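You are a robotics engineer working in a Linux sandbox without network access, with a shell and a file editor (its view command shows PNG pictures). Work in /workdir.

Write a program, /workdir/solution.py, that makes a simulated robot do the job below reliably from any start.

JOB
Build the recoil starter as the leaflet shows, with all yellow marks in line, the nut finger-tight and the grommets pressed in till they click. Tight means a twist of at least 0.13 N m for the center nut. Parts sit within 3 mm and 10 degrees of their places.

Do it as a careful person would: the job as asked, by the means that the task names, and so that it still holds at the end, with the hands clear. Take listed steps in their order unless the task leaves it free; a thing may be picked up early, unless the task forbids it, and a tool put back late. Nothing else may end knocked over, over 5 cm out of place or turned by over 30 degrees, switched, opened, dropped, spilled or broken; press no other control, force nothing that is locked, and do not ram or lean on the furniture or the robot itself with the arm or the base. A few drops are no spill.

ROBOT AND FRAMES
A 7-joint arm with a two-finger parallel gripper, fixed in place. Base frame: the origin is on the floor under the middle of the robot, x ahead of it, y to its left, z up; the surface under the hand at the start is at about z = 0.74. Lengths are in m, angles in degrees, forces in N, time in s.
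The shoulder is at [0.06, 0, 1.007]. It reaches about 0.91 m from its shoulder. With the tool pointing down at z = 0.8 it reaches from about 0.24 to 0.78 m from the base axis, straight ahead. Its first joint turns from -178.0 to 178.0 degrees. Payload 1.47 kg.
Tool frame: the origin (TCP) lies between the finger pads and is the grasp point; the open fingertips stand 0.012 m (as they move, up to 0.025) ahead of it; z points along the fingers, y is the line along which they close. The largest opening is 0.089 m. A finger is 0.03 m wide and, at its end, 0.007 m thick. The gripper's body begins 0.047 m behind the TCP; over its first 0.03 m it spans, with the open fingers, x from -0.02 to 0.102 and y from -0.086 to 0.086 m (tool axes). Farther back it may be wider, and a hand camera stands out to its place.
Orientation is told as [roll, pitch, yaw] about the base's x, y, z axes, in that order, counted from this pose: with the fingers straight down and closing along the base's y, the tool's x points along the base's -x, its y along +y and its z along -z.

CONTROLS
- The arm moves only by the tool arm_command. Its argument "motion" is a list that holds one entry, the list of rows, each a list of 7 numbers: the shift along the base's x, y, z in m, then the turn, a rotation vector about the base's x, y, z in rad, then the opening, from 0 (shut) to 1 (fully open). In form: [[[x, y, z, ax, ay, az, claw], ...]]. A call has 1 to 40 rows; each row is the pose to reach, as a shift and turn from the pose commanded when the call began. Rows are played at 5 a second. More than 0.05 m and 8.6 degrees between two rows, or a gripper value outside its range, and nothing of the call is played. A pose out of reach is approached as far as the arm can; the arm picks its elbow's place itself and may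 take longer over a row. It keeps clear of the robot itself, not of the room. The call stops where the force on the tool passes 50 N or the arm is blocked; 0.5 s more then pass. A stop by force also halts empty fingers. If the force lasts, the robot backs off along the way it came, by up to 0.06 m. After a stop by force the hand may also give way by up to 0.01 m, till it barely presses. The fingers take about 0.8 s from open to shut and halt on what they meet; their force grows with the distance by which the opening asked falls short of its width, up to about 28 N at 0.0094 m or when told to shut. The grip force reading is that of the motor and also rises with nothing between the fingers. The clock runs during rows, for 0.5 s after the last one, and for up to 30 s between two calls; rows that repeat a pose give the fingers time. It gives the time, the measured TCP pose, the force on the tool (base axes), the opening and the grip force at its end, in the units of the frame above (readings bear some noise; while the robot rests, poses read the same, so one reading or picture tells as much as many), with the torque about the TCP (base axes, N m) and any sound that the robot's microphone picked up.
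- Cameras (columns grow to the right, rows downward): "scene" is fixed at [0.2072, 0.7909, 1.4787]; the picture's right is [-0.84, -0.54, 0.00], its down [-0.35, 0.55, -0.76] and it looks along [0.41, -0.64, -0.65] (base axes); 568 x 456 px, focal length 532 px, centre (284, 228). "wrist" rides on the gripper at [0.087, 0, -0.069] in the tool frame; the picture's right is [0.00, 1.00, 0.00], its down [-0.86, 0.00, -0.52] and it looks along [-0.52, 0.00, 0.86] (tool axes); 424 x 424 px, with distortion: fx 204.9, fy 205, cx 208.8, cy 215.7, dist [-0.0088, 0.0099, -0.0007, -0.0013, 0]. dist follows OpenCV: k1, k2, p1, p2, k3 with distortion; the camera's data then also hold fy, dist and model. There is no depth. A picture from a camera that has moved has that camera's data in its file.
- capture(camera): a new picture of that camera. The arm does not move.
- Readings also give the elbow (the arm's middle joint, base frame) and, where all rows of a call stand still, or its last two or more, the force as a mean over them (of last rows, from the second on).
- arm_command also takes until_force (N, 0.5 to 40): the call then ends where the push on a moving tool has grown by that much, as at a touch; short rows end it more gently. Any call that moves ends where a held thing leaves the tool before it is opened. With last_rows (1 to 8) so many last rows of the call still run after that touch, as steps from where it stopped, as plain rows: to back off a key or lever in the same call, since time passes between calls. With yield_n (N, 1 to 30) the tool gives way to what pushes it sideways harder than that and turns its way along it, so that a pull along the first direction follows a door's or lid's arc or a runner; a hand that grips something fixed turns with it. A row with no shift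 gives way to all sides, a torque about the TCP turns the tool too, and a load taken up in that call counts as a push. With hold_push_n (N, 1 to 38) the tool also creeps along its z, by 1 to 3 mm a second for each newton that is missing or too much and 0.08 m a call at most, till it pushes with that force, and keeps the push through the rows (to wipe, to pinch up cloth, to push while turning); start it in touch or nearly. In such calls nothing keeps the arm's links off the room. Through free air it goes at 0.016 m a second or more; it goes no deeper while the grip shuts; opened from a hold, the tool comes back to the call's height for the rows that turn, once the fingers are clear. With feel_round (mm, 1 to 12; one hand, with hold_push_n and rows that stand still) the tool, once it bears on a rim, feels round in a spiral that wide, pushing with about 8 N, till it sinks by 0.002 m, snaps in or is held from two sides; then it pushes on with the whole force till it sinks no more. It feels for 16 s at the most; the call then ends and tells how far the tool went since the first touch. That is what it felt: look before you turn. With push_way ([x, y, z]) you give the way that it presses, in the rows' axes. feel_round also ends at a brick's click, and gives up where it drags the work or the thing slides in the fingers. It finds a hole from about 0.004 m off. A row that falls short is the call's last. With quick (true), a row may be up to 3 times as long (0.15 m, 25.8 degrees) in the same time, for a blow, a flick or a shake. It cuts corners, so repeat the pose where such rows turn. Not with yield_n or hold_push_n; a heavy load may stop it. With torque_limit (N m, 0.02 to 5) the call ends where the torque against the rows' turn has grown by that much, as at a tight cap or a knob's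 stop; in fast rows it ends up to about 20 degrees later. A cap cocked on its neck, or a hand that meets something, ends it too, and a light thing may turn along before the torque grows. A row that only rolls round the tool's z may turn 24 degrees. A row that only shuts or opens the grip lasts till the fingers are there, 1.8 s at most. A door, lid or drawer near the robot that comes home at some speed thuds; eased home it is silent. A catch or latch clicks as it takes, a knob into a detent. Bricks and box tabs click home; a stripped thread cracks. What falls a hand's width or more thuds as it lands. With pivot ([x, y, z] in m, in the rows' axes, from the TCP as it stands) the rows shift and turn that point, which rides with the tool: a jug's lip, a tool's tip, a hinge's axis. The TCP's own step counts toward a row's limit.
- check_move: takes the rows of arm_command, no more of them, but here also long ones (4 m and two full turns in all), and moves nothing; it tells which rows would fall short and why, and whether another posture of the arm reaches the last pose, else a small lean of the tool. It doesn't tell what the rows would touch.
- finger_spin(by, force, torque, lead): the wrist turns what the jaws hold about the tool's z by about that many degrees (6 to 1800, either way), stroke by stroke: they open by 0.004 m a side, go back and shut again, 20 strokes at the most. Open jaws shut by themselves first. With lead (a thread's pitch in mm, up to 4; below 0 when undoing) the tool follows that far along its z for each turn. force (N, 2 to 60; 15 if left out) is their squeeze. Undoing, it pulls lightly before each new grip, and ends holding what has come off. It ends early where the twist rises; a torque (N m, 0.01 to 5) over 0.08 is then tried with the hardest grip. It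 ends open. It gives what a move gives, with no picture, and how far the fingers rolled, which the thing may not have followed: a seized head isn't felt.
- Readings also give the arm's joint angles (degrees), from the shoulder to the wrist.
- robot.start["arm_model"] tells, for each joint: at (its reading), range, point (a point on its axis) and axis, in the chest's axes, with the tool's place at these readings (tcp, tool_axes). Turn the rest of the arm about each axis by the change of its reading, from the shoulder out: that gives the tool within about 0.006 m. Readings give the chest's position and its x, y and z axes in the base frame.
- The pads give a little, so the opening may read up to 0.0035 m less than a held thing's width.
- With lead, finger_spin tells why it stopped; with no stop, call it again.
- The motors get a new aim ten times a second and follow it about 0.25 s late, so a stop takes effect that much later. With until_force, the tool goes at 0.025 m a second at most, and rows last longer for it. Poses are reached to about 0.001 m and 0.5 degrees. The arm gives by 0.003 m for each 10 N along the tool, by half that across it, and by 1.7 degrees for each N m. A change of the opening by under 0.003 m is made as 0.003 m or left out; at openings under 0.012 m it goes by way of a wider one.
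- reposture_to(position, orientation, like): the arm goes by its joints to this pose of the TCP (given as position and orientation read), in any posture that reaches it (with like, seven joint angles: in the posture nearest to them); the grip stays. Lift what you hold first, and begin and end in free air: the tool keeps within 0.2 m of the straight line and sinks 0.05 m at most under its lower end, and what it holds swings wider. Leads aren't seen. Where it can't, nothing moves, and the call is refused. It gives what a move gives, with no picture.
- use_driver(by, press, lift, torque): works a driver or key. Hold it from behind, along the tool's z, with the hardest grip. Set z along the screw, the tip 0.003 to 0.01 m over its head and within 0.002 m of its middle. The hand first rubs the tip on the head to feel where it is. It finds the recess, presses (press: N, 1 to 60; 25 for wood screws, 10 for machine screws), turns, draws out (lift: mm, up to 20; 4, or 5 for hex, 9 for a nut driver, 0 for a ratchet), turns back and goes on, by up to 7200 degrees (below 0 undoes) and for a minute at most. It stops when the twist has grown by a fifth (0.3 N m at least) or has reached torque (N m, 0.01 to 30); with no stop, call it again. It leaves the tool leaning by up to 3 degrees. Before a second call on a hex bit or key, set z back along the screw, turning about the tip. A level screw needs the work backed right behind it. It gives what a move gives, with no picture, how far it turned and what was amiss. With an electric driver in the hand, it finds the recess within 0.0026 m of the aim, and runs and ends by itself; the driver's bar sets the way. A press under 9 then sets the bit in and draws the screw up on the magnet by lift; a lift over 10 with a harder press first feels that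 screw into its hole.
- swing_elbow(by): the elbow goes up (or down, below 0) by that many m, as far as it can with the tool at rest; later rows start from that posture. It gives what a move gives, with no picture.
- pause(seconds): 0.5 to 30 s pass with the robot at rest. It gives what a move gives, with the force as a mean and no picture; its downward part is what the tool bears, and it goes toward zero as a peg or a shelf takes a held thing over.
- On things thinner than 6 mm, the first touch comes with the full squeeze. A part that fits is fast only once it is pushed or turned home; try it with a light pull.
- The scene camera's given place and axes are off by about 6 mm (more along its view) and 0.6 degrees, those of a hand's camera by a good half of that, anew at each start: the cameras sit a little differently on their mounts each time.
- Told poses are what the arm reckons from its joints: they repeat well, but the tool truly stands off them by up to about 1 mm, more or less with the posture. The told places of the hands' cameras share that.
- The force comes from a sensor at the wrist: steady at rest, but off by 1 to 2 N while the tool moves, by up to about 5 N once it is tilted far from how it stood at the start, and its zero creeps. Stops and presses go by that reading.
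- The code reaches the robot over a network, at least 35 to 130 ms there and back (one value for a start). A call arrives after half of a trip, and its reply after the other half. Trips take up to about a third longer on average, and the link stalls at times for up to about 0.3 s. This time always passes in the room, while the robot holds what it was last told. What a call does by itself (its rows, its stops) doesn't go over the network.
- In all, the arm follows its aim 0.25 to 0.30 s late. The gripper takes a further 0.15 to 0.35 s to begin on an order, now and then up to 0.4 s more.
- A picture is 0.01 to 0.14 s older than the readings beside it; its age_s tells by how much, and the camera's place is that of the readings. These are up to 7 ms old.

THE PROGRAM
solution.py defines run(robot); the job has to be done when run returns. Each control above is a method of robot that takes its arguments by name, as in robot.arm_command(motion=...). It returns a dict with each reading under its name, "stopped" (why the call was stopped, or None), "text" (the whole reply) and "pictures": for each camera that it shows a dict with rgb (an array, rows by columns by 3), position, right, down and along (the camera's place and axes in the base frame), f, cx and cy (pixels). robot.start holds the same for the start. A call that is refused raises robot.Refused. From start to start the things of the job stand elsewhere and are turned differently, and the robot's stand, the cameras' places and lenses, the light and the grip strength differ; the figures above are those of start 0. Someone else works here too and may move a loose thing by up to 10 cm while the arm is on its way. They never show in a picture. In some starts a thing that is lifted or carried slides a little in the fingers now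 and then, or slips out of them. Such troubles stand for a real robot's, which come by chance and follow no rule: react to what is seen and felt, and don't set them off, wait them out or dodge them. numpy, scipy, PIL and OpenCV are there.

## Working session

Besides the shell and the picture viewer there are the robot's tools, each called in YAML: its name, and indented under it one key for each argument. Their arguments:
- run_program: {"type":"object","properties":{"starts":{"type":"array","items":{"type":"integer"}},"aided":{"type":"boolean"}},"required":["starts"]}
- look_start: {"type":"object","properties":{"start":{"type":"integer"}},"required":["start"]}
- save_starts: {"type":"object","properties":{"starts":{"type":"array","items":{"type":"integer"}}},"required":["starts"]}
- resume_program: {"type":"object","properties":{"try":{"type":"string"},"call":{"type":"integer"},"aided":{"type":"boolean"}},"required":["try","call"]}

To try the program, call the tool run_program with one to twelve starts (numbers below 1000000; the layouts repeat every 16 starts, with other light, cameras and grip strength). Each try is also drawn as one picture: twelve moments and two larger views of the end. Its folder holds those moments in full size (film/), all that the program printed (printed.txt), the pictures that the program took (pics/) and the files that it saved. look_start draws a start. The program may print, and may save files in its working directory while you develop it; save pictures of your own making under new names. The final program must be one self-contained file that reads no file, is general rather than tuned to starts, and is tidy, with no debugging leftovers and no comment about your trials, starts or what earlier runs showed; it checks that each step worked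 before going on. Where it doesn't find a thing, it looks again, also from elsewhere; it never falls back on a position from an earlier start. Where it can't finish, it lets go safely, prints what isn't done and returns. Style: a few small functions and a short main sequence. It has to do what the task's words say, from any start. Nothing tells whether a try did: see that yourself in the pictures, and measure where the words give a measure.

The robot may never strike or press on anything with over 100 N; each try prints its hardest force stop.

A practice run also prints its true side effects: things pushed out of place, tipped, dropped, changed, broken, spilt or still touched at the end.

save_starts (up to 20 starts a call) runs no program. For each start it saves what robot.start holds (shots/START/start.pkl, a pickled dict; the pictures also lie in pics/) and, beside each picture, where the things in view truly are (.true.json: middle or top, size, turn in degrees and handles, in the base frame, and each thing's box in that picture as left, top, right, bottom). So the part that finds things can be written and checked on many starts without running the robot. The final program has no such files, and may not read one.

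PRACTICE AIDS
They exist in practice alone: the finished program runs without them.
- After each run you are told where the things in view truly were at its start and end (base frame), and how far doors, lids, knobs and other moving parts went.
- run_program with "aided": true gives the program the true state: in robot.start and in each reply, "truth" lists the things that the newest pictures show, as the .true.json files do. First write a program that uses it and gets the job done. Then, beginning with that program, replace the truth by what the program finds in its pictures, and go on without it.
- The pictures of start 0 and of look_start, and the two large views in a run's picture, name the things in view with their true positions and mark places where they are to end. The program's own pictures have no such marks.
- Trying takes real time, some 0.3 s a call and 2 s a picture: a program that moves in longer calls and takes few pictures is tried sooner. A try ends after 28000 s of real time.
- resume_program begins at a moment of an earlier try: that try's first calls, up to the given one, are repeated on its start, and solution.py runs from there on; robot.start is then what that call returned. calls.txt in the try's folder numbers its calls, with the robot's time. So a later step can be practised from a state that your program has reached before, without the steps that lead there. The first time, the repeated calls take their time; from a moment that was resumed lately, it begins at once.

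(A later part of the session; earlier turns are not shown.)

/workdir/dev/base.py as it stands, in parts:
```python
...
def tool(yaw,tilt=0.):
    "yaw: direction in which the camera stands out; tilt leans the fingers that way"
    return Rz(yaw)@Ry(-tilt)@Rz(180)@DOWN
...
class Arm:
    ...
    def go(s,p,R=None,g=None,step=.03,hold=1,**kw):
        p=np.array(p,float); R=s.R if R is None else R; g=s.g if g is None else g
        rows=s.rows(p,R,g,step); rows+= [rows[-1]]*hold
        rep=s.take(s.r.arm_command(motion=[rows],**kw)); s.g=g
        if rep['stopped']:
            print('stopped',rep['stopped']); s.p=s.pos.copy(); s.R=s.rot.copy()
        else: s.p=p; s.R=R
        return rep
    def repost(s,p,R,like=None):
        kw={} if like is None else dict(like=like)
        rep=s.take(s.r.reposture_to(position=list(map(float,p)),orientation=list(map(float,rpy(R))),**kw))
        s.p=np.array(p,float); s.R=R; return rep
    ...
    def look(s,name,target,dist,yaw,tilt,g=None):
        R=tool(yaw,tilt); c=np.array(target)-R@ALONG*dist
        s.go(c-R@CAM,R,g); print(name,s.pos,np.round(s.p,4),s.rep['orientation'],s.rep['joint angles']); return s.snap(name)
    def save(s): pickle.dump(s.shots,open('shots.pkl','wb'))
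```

run_program:
  starts: [0]
  aided: true

```text
start 0: the program ran to its end; ended at 54 s after 44 calls; force stops 0; side effects: none; picture: runs/002_start0/film.png
truly, at the start (base frame, m): spring cassette middle [0.74, 0.005, 0.75], turned -104.0 degrees; rope pulley middle [0.721, 0.455, 0.752], turned -55.0 degrees; starter pawl middle [0.539, 0.072, 0.745], turned -95.0 degrees; starter pawl middle [0.609, 0.044, 0.745], turned -89.0 degrees; starter pawl middle [0.648, -0.002, 0.745], turned -78.0 degrees; friction spring middle [0.557, 0.5, 0.752], turned -97.0 degrees; pawl retainer middle [0.826, -0.108, 0.745], turned -121.0 degrees; copper washer middle [0.555, 0.445, 0.757], turned -90.0 degrees; center nut middle [0.555, 0.39, 0.754], turned -90.0 degrees; mounting grommet middle [0.535, 0.005, 0.755], turned -90.0 degrees; mounting grommet middle [0.535, -0.045, 0.755], turned -90.0 degrees; mounting grommet middle [0.535, -0.095, 0.755], turned -90.0 degrees
truly, at the end (base frame, m): spring cassette middle [0.74, 0.005, 0.75], turned -104.0 degrees; rope pulley middle [0.721, 0.455, 0.752], turned -55.0 degrees; starter pawl middle [0.539, 0.072, 0.745], turned -95.0 degrees; starter pawl middle [0.609, 0.044, 0.745], turned -89.0 degrees; starter pawl middle [0.648, -0.002, 0.745], turned -78.0 degrees; friction spring middle [0.557, 0.5, 0.752], turned -97.0 degrees; pawl retainer middle [0.826, -0.108, 0.745], turned -121.0 degrees; copper washer middle [0.555, 0.445, 0.757], turned -90.0 degrees; center nut middle [0.555, 0.39, 0.754], turned -90.0 degrees; mounting grommet middle [0.535, 0.005, 0.755], turned -90.0 degrees; mounting grommet middle [0.535, -0.045, 0.755], turned -90.0 degrees; mounting grommet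 middle [0.535, -0.095, 0.755], turned -90.0 degrees; leaflet middle [0.947, 0.232, 0.873], turned -89.0 degrees
5, 23.5, 0.1, 117.0, -42.4, 14.5, 58.6]
hous2 [0.675  0.2136 0.8542] [0.6752 0.213  0.8542] [-0.1, 5.0, -179.9] [7.1, 39.3, 16.8, 82.9, -14.9, 55.1, 27.9]
pul [0.6677 0.4257 0.9065] [0.6676 0.4249 0.9067] [0.0, 30.0, -154.9] [23.2, 40.1, 16.5, 82.7, -29.1, 31.2, 29.5]
pul2 [0.6817 0.437  0.8223] [0.682  0.4368 0.8232] [-0.2, 34.9, -155.1] [28.5, 49.5, 7.7, 82.2, -35.7, 16.5, 38.4]
tray [0.5204 0.4291 0.8166] [0.521  0.4291 0.8167] [0.3, 30.2, -154.6] [43.3, 29.6, -2.0, 113.4, -43.3, 11.0, 57.4]
over2 [0.6157 0.1    0.9374] [0.6153 0.1    0.9367] [0.0, 30.0, -179.7] [12.6, 4.6, -2.3, 128.6, -15.9, 17.8, 24.0]
cas [0.702  0.0048 0.7966] [0.7022 0.005  0.7967] [0.0, 30.0, 179.8] [-2.4, 33.6, 1.7, 114.3, -10.6, 2.1, 9.5]
ret [ 0.7833 -0.1085  0.8036] [ 0.7836 -0.108   0.8032] [0.1, 35.0, 179.9] [-20.9, 47.1, 13.1, 93.1, -10.6, 6.5, -4.6]
pawl [0.582  0.0296 0.7968] [0.5822 0.03   0.7967] [0.0, 29.9, 180.0] [11.6, 18.8, -8.8, 141.2, -5.0, -9.7, 9.2]
grom [ 0.4976 -0.0451  0.7967] [ 0.4972 -0.045   0.7967] [0.0, 29.9, -180.0] [-14.6, 9.4, 1.5, 156.9, -22.4, -16.7, 10.0]
time_s: 35.9
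position: [0.5998, 0.2398, 0.9998]
orientation: [0.2, -20.1, 0.0]
ft_force: [0.0, 0.2, -0.1]
ft_torque: [0.0, -0.01, -0.03]
grip_width: 0.0888
grip_force: 0.0
joint angles: [3.8, 10.3, 24.4, 105.9, -17.8, 47.8, -142.8]
elbow: [0.158, 0.028, 1.2868]
chest position: [0.0, 0.0, 1.0071]
chest axes: [[1.0, 0.0, 0.0], [0.0, 1.0, 0.0], [0.0, 0.0, 1.0]]
leaf00 [0.7667 0.3094 1.0121] [0.9402 0.38   1.025 ] [0.1, -22.5, 0.1] [23.8, 64.0, 17.4, 18.3, -26.7, 78.7, -150.6]
leaf01 [0.7663 0.1694 1.0119] [0.9402 0.24   1.025 ] [0.0, -22.5, 0.1] [0.6, 37.5, 22.8, 66.9, -23.6, 57.6, -154.4]
leaf02 [0.7665 0.0289 1.0118] [0.9402 0.1    1.025 ] [0.0, -22.5, 0.1] [-14.7, 32.1, 24.3, 76.2, -17.8, 52.4, -168.1]
leaf10 [0.7263 0.0292 0.9417] [0.9002 0.1    0.955 ] [-0.1, -22.5, 0.1] [-17.9, 26.5, 24.2, 96.2, -18.6, 37.9, -165.5]
leaf11 [0.7262 0.1696 0.9419] [0.9002 0.24   0.955 ] [0.0, -22.5, 0.1] [-2.6, 31.0, 22.9, 88.6, -25.9, 43.0, -148.8]
leaf12 [0.7266 0.3099 0.9424] [0.9002 0.38   0.955 ] [0.0, -22.5, 0.1] [14.0, 42.8, 21.3, 68.7, -30.9, 53.5, -137.6]
leaf20 [0.6819 0.3091 0.8672] [0.8552 0.38   0.88  ] [0.0, -22.5, 0.1] [13.6, 38.6, 19.3, 87.6, -35.5, 39.8, -128.7]
leaf21 [0.6816 0.1687 0.8676] [0.8552 0.24   0.88  ] [0.0, -22.5, 0.1] [-3.1, 28.8, 21.3, 104.6, -32.0, 29.7, -140.9]
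leaf22 [0.6813 0.0291 0.8669] [0.8552 0.1    0.88  ] [0.0, -22.5, 0.1] [-21.1, 25.3, 24.8, 111.7, -25.4, 24.3, -159.2]
```

```bash
cd /workdir; ls runs/002_start0 runs/002_start0/pics | head -30; head -c 3500 runs/002_start0/printed.txt; cat > dev/mont.py <<'EOF'
import sys,pickle,numpy as np,cv2
def mont(ims,cols,out,scale=1,names=None):
    ims=[cv2.resize(i,None,fx=scale,fy=scale,interpolation=cv2.INTER_CUBIC) for i in ims]
    h=max(i.shape[0] for i in ims);w=max(i.shape[1] for i in ims)
    rows=(len(ims)+cols-1)//cols
    W=np.zeros((rows*h,cols*w,3),np.uint8)
    for k,i in enumerate(ims):
        if i.ndim==2: i=np.dstack([i]*3)
        i=i.copy()
        if names: cv2.putText(i,str(names[k]),(3,14),0,.5,(255,255,0),1)
        W[k//cols*h:k//cols*h+i.shape[0],k%cols*w:k%cols*w+i.shape[1]]=i
    cv2.imwrite(out,W[...,::-1])
if __name__=='__main__':
    S=pickle.load(open(sys.argv[1]+'/shots.pkl','rb')); sc=float(sys.argv[2]); cols=int(sys.argv[3])
    sel=[s for i,s in enumerate(S) if s['name'] in sys.argv[4:] or str(i) in sys.argv[4:] or len(sys.argv)==4]
    mont([s['pic']['rgb'] for s in sel],cols,'/tmp/a.png',sc,[s['name'] for s in sel])
EOF
python3 dev/mont.py runs/002_start0 2 2 over hous hous2 pul2
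```

```text
runs/002_start0:
calls.txt
film
film.png
pics
printed.txt
shots.pkl
solution.py

runs/002_start0/pics:
000_scene.json
000_scene.png
000_wrist.json
000_wrist.png
002_wrist.json
002_wrist.png
005_wrist.json
005_wrist.png
007_wrist.json
007_wrist.png
009_wrist.json
009_wrist.png
012_wrist.json
012_wrist.png
014_wrist.json
014_wrist.png
016_wrist.json
016_wrist.png
019_wrist.json
019_wrist.png
dict_keys(['stopped', 'text', 'time_s', 'position', 'orientation', 'ft_force', 'ft_torque', 'grip_width', 'grip_force', 'joint angles', 'elbow', 'chest position', 'chest axes', 'truth', 'pictures', 'arm_model'])
time_s: 3.5
position: [0.5004, 0.1004, 1.0002]
orientation: [0.1, -0.2, -170.2]
ft_force: [-0.3, -0.2, 0.2]
ft_torque: [0.03, -0.04, -0.01]
grip_width: 0.0888
grip_force: 0.1
joint angles: [8.3, -4.4, 4.5, 116.3, 0.3, 68.3, 2.8]
elbow: [0.089, 0.008, 1.3028]
chest position: [0.0, 0.0, 1.0071]
chest axes: [[1.0, 0.0, 0.0], [0.0, 1.0, 0.0], [0.0, 0.0, 1.0]]
dict_keys(['stopped', 'text', 'time_s', 'position', 'orientation', 'ft_force', 'ft_torque', 'grip_width', 'grip_force', 'joint angles', 'elbow', 'chest position', 'chest axes', 'truth', 'pictures'])
taken dict_keys(['stopped', 'text', 'taken', 'truth', 'pictures'])
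over [0.6159 0.2003 0.9865] [0.6163 0.2    0.9867] [0.0, 30.1, -180.0] [13.3, 5.8, 8.8, 117.5, -23.5, 30.6, 39.4]
time_s: 5.7
position: [0.6159, 0.2003, 0.9865]
orientation: [0.0, 30.1, -180.0]
ft_force: [-0.4, 0.3, -0.3]
ft_torque: [-0.02, -0.07, -0.05]
grip_width: 0.0888
grip_force: 0.0
joint angles: [13.3, 5.8, 8.8, 117.5, -23.5, 30.6, 39.4]
elbow: [0.137, 0.0271, 1.2929]
joints allow a turn about the tool's z of: [140.0, -210.0]
chest position: [0.0, 0.0, 1.0071]
chest axes: [[1.0, 0.0, 0.0], [0.0, 1.0, 0.0], [0.0, 0.0, 1.0]] dict_keys([])
hous [0.6348 0.2134 0.8462] [0.6351 0.213  0.8467] [0.0, 30.1, -180.0] [19.5, 23.5, 0.1, 117.0, -42.4, 14.5, 58.6]
hous2 [0.675  0.2136 0.8542] [0.6752 0.213  0.8542] [-0.1, 5.0, -179.9] [7.1, 39.3, 16.8, 82.9, -14.9, 55.1, 27.9]
pul [0.6677 0.4257 0.9065] [0.6676 0.4249 0.9067] [0.0, 30.0, -154.9] [23.2, 40.1, 16.5, 82.7, -29.1, 31.2, 29.5]
pul2 [0.6817 0.437  0.8223] [0.682  0.4368 0.8232] [-0.2, 34.9, -155.1] [28.5, 49.5, 7.7, 82.2, -35.7, 16.5, 38.4]
tray [0.5204 0.4291 0.8166] [0.521  0.4291 0.8167] [0.3, 30.2, -154.6] [43.3, 29.6, -2.0, 113.4, -43.3, 11.0, 57.4]
over2 [0.6157 0.1    0.9374] [0.6153 0.1    0.9367] [0.0, 30.0, -179.7] [12.6, 4.6, -2.3, 128.6, -15.9, 17.8, 24.0]
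cas [0.702  0.0048 0.7966] [0.7022 0.005  0.7967] [0.0, 30.0, 179.8] [-2.4, 33.6, 1.7, 114.3, -10.6, 2.1, 9.5]
ret [ 0.7833 -0.1085  0.8036] [ 0.7836 -0.108   0.8032] [0.1, 35.0, 179.9] [-20.9, 47.1, 13.1, 93.1, -10.6, 6.5, -4.6]
pawl [0.582  0.0296 0.7968] [0.5822 0.03   0.7967] [0.0, 29.9, 180.0] [11.6, 18.8, -8.8, 141.2, -5.0, -9.7, 9.2]
grom [ 0.4976 -0.0451  0.7967] [ 0.4972 -0.045   0.7967] [0.0, 29.9, -180.0] [-14.6, 9.4, 1.5, 156.9, -22.4, -16.7, 10.0]
time_s: 35.9
position: [0.5998, 0.2398, 0.9998]
orientation: [0.2, -20.1, 0.0]
ft_force: [0.0, 0.2, -0.1]
ft_torque: [0.0, -0.01, -0.03]
grip_width: 0.0888
grip_force: 0.0
joint angles: [3.8, 10.3, 24.4, 105.9, -17.8, 47.8, -142.8]
elbow: [0.158, 0.028, 1.2868]
chest position: [0.0, 0.0, 1.0071]
chest axes: [[1.0, 0.0, 0.0], [0.0, 1.0, 0.0], [0.0, 0.0, 1.0]]
leaf00 [0.7667 0.3094 1.0121] [0.9402 0.38   1.025 ] [0.1, -22.5, 0.1] [23.8, 64.0, 17.4, 18.3, -26.7, 78.7, -150.6]
leaf01 [0.7663 0.1694 1.0119] [0.9402 0.24   1.025 ] [0.0, -22.5, 0.1] [0.6, 37.5, 22.8, 66.9, -23.6, 57.6, -154.4]
leaf02 [0.7665 0.0289 1.0118] [0.9402 0.1    1.025 ] [0.0, -22.5, 0.1] [-14.7, 32.1, 24.3, 76.2, -17.8, 52.4, -168.1]
leaf10 [0.7263 0.0292 0.9417] [0.9002 0.1    0.955 ] [-0.1, -22.5, 0.1] [-17.9, 26.5, 24.2, 96.2, -18.6, 37.9, -165.5]
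leaf11 [0.7262 0.1696 0.9419] [0.9002 0.24   0.955 ] [0.0, -22.5, 0.1] [-2.6, 31.0, 22.9, 88.6, -25.9, 43.0, -148.8]
leaf12 [0.
```

View /tmp/a.png

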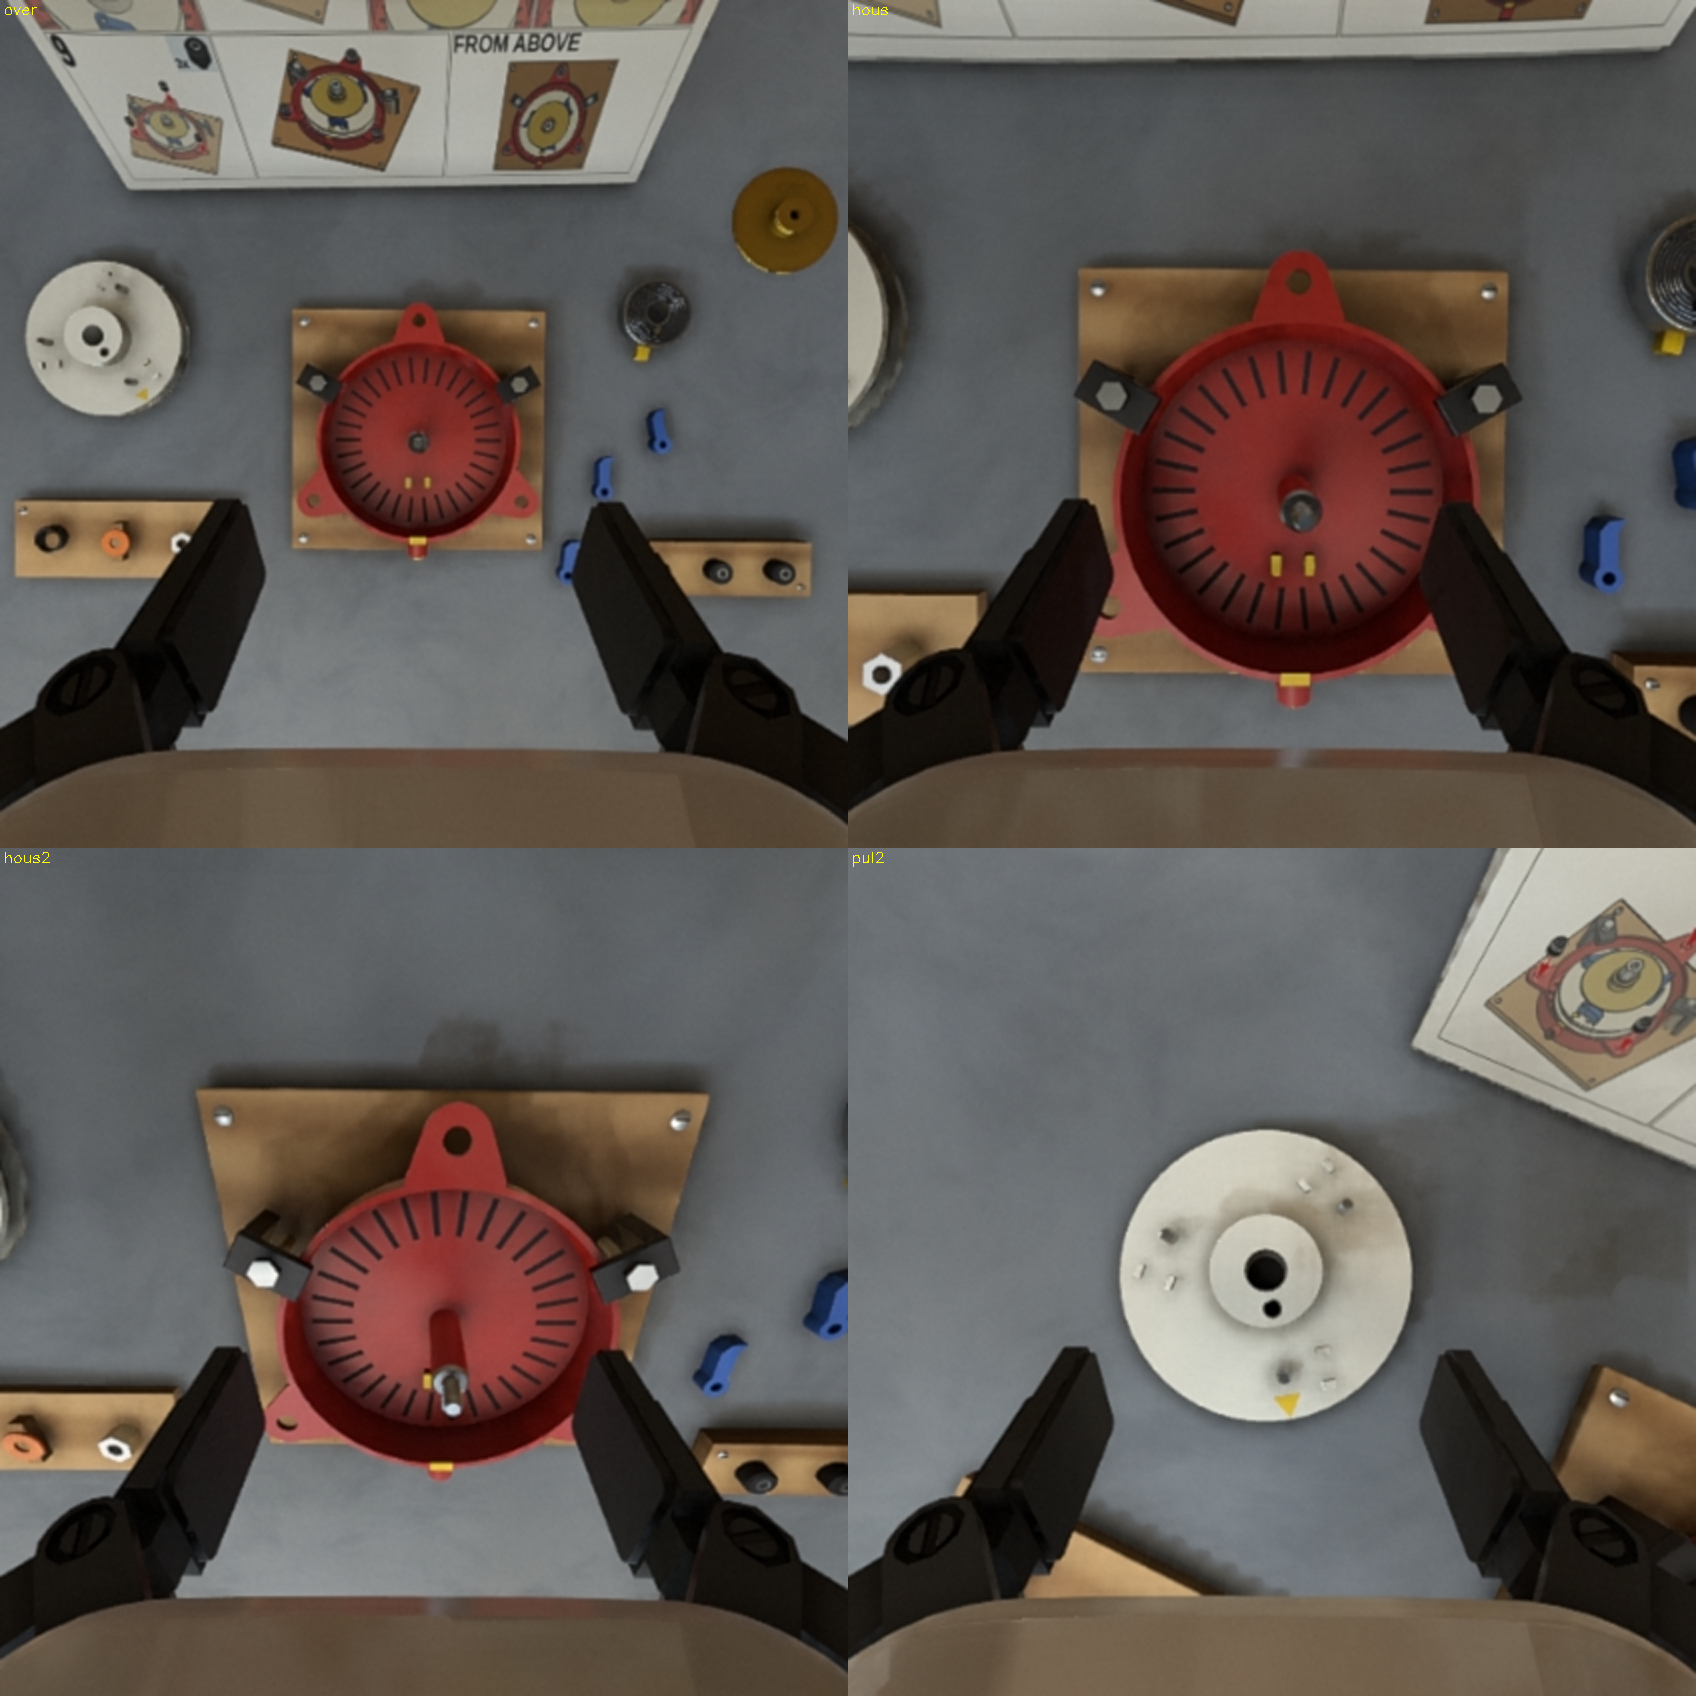

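```bash
cd /workdir; python3 -c "
import sys;sys.path.insert(0,'dev')
from mont import *
S={s['name']:s for s in pickle.load(open('runs/002_start0/shots.pkl','rb'))}
mont([S[n]['pic']['rgb'][160:280,100:320] for n in ['tray','cas','ret','pawl','grom']],2,'/tmp/a.png',4)
mont([S[n]['pic']['rgb'][:380] for n in ['leaf12','leaf11','leaf10','leaf20','leaf21','leaf22']],3,'/tmp/b.png',1.5)
"
```

```text
(no output)
```

View /tmp/a.png

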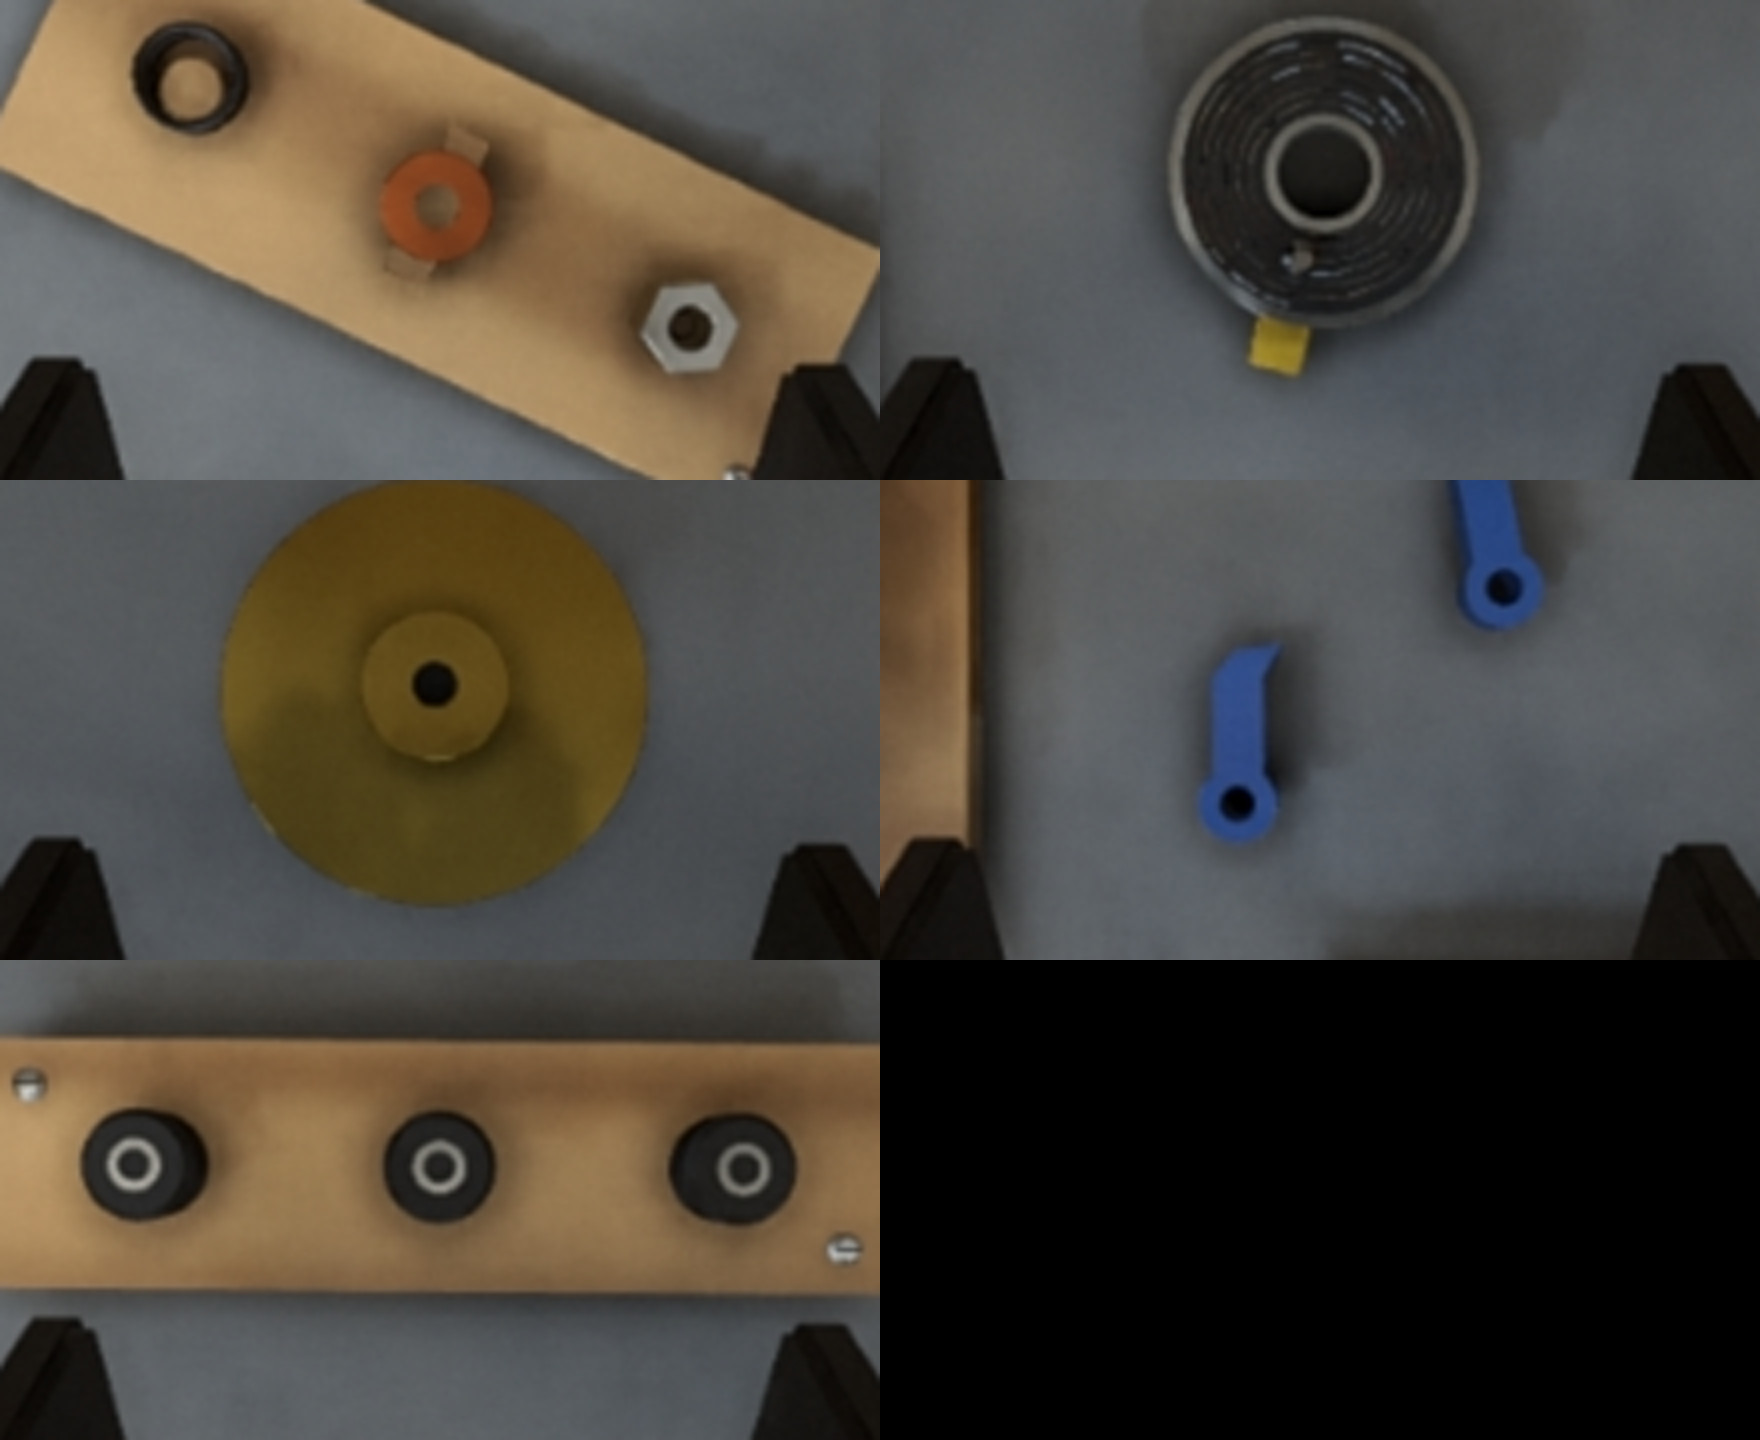

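View /tmp/b.png

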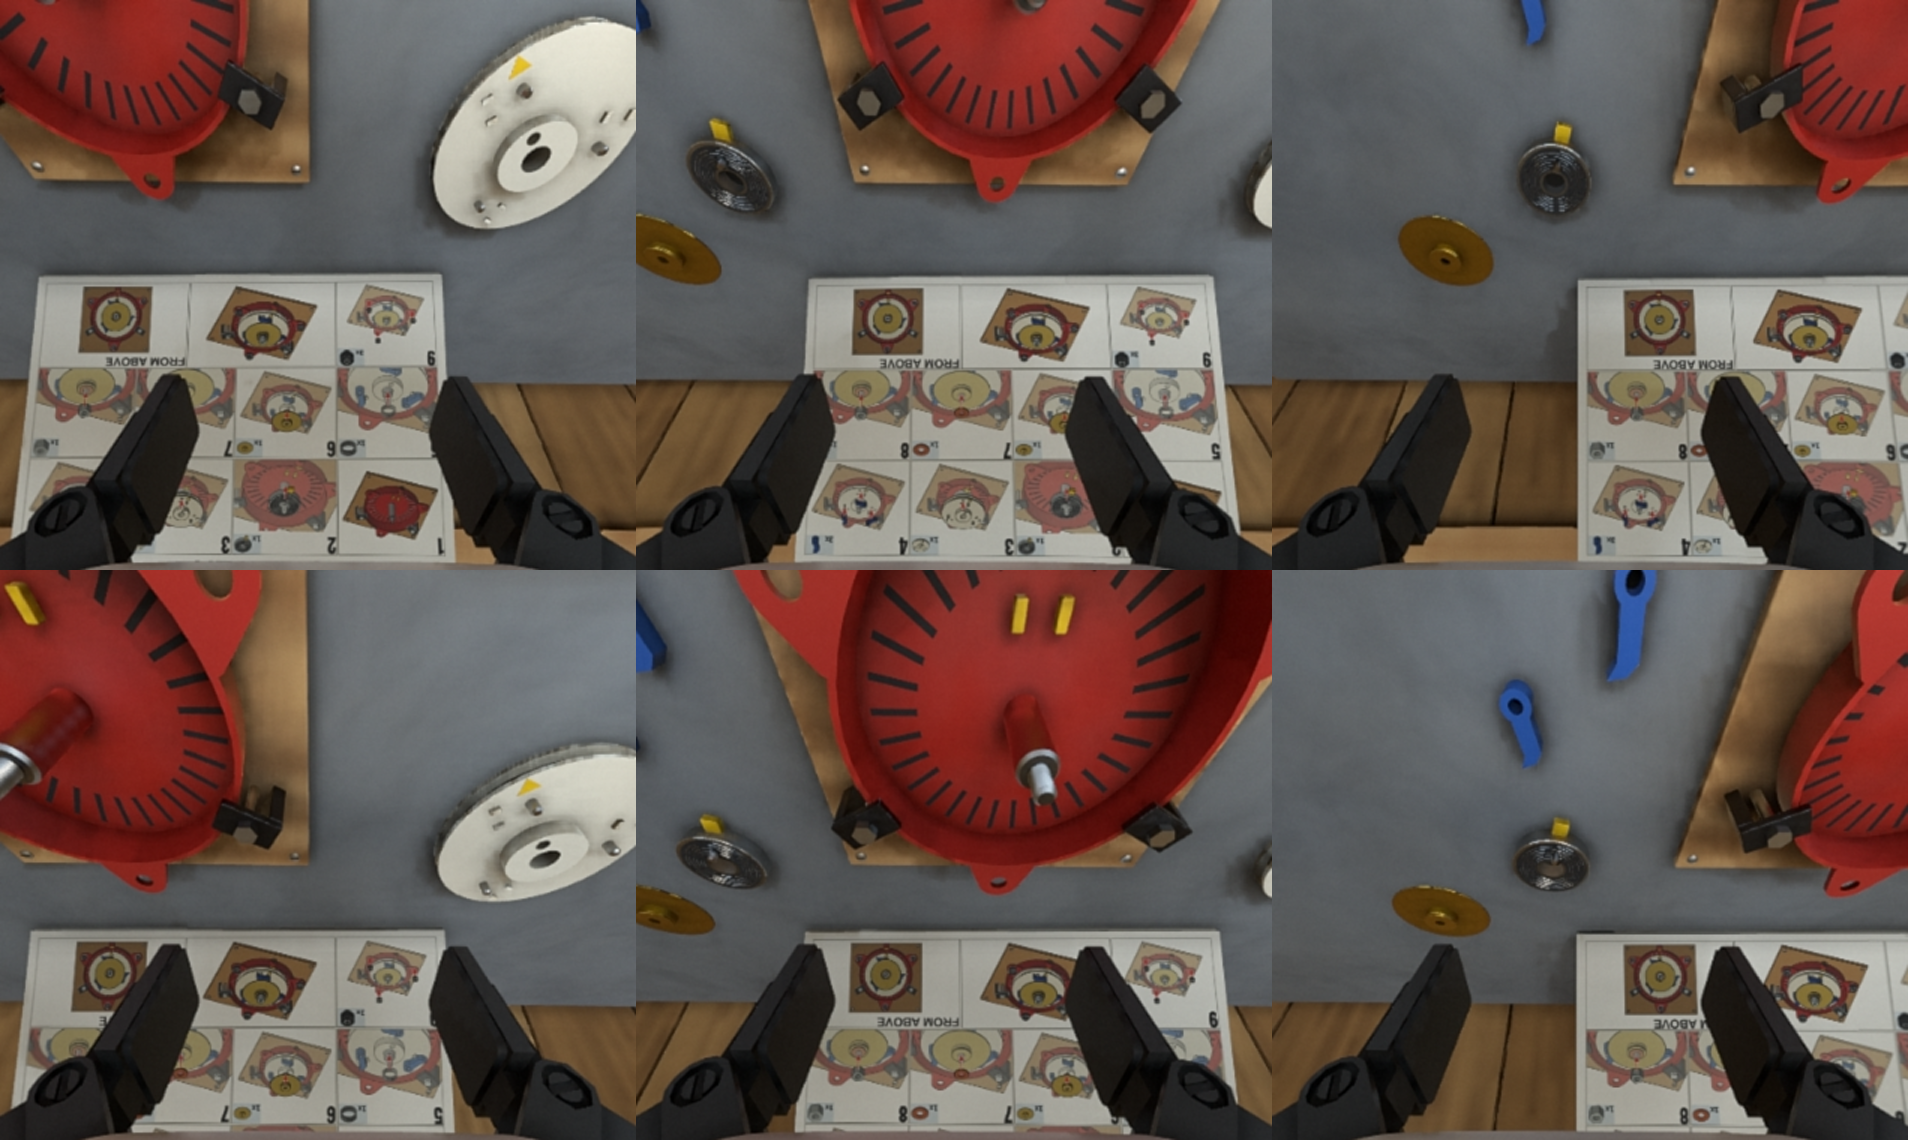

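```bash
cd /workdir; sed -n 24,30p runs/002_start0/calls.txt | cut -c1-400; python3 - <<'EOF'
s=open('dev/base.py').read()
s=s.replace("""        if rep['stopped']:
            print('stopped',rep['stopped']);""","""        if rep['stopped'] or np.linalg.norm(s.pos-p)>.004:
            print('stopped',rep['stopped'],rep['text']);""")
s=s.replace("print(name,s.pos,np.round(s.p,4),s.rep['orientation'],s.rep['joint angles']); ","")
open('dev/base.py','w').write(s)
EOF
cat dev/base.py > solution.py; cat >> solution.py <<'EOF'
def run(robot):
    a=Arm(robot)
    a.repost([.5,.1,1.0],tool(10,0),like=[10,-10,0,100,0,80,0])
    a.repost([.75,.24,1.0],tool(0,85),like=[18,0,0,100,0,0,0])
    for i,(x,z) in enumerate([(.985,.935),(.945,.865),(.905,.79)]):
        for j,y in enumerate([.38,.28,.18,.08][::(1 if i%2==0 else -1)]):
            a.look(f'leaf{i}{j}',[x,y,z],.16,0,[85,80,60][i])
    a.go([.6,.2,.95],tool(0,30))
    a.look('hside',[.672,.213,.79],.20,0,75)
    a.look('hside1',[.672,.213,.79],.17,0,50)
    a.look('hside2',[.672,.213,.79],.17,0,0)
    a.go([.6,.3,.95],tool(25,30))
    a.look('pside',[.721,.455,.765],.17,25,60)
    a.look('tside',[.555,.445,.76],.15,25,-5)
    a.go([.6,.3,.95],tool(25,30))
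    a.go([.6,0,.95],tool(0,30))
    a.look('cside',[.74,.005,.76],.16,0,60)
    a.look('rside',[.826,-.108,.76],.16,0,60)
    a.go([.6,0,.9],tool(0,30))
    a.look('gside',[.535,-.045,.76],.15,0,-10)
    a.save()
EOF
```

```text
24 28.9 s capture
25 32.2 s arm_command
26 35.9 s reposture_to
27 38.0 s arm_command
28 38.1 s capture
29 40.3 s arm_command
30 40.4 s capture
```

run_program:
  starts: [0]

```text
start 0: the program ran to its end; ended at 67 s after 47 calls; force stops 0; side effects: none; picture: runs/003_start0/film.png
truly, at the start (base frame, m): spring cassette middle [0.74, 0.005, 0.75], turned -104.0 degrees; rope pulley middle [0.721, 0.455, 0.752], turned -55.0 degrees; starter pawl middle [0.539, 0.072, 0.745], turned -95.0 degrees; starter pawl middle [0.609, 0.044, 0.745], turned -89.0 degrees; starter pawl middle [0.648, -0.002, 0.745], turned -78.0 degrees; friction spring middle [0.557, 0.5, 0.752], turned -97.0 degrees; pawl retainer middle [0.826, -0.108, 0.745], turned -121.0 degrees; copper washer middle [0.555, 0.445, 0.757], turned -90.0 degrees; center nut middle [0.555, 0.39, 0.754], turned -90.0 degrees; mounting grommet middle [0.535, 0.005, 0.755], turned -90.0 degrees; mounting grommet middle [0.535, -0.045, 0.755], turned -90.0 degrees; mounting grommet middle [0.535, -0.095, 0.755], turned -90.0 degrees
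truly, at the end (base frame, m): spring cassette middle [0.74, 0.005, 0.75], turned -104.0 degrees; rope pulley middle [0.721, 0.455, 0.752], turned -55.0 degrees; starter pawl middle [0.539, 0.072, 0.745], turned -95.0 degrees; starter pawl middle [0.609, 0.044, 0.745], turned -89.0 degrees; starter pawl middle [0.648, -0.002, 0.745], turned -78.0 degrees; friction spring middle [0.557, 0.5, 0.752], turned -97.0 degrees; pawl retainer middle [0.826, -0.108, 0.745], turned -121.0 degrees; copper washer middle [0.555, 0.445, 0.757], turned -90.0 degrees; center nut middle [0.555, 0.39, 0.754], turned -90.0 degrees; mounting grommet middle [0.535, 0.005, 0.755], turned -90.0 degrees; mounting grommet middle [0.535, -0.045, 0.755], turned -90.0 degrees; mounting grommet middle [0.535, -0.095, 0.755], turned -90.0 degrees
stopped None time_s: 11.2
position: [0.888, 0.3572, 0.9468]
orientation: [-0.1, 85.0, 179.9]
ft_force: [-0.3, 0.5, -0.8]
ft_torque: [0.02, -0.13, -0.16]
grip_width: 0.0888
grip_force: 0.1
joint angles: [34.6, 97.9, -107.9, 20.7, 34.3, 15.5, 76.0]
elbow: [0.3291, 0.1249, 0.9831]
out of reach, approached as far as the arm can: row 7 (row 7: the arm is stretched; short by 0.01 m and 0.0 degrees)
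joints allow a turn about the tool's z of: [100.0, -280.0]
chest position: [0.0, 0.0, 1.0071]
chest axes: [[1.0, -0.0001, 0.0], [0.0001, 1.0, 0.0], [0.0, 0.0, 1.0]]
stopped None time_s: 24.8
position: [0.8762, 0.3661, 0.8736]
orientation: [-0.2, 80.0, 179.9]
ft_force: [-0.5, 0.5, -0.6]
ft_torque: [0.02, -0.1, -0.16]
grip_width: 0.0888
grip_force: 0.0
joint angles: [38.4, 97.4, -84.3, 25.4, 3.3, 12.6, 86.9]
elbow: [0.3202, 0.139, 0.9639]
out of reach, approached as far as the arm can: row 4 (row 4: the arm is stretched; short by 0.014 m and 0.0 degrees)
joints allow a turn about the tool's z of: [100.0, -270.0]
chest position: [0.0, 0.0, 1.0071]
chest axes: [[1.0, 0.0, 0.0], [0.0, 1.0, 0.0], [0.0, 0.0, 1.0]]
```

```bash
cd /workdir; python3 -c "
import sys;sys.path.insert(0,'dev')
from mont import *
S={s['name']:s for s in pickle.load(open('runs/003_start0/shots.pkl','rb'))}
mont([S[n]['pic']['rgb'][120:300,120:300] for n in ['leaf00','leaf01','leaf02','leaf03','leaf13','leaf12','leaf11','leaf10','leaf20','leaf21','leaf22','leaf23']],4,'/tmp/a.png',2.7)
mont([S[n]['pic']['rgb'][110:310,90:330] for n in ['hside','hside1','hside2','pside','tside','cside','rside','gside']],3,'/tmp/b.png',2.7)
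"
```

```text
(no output)
```

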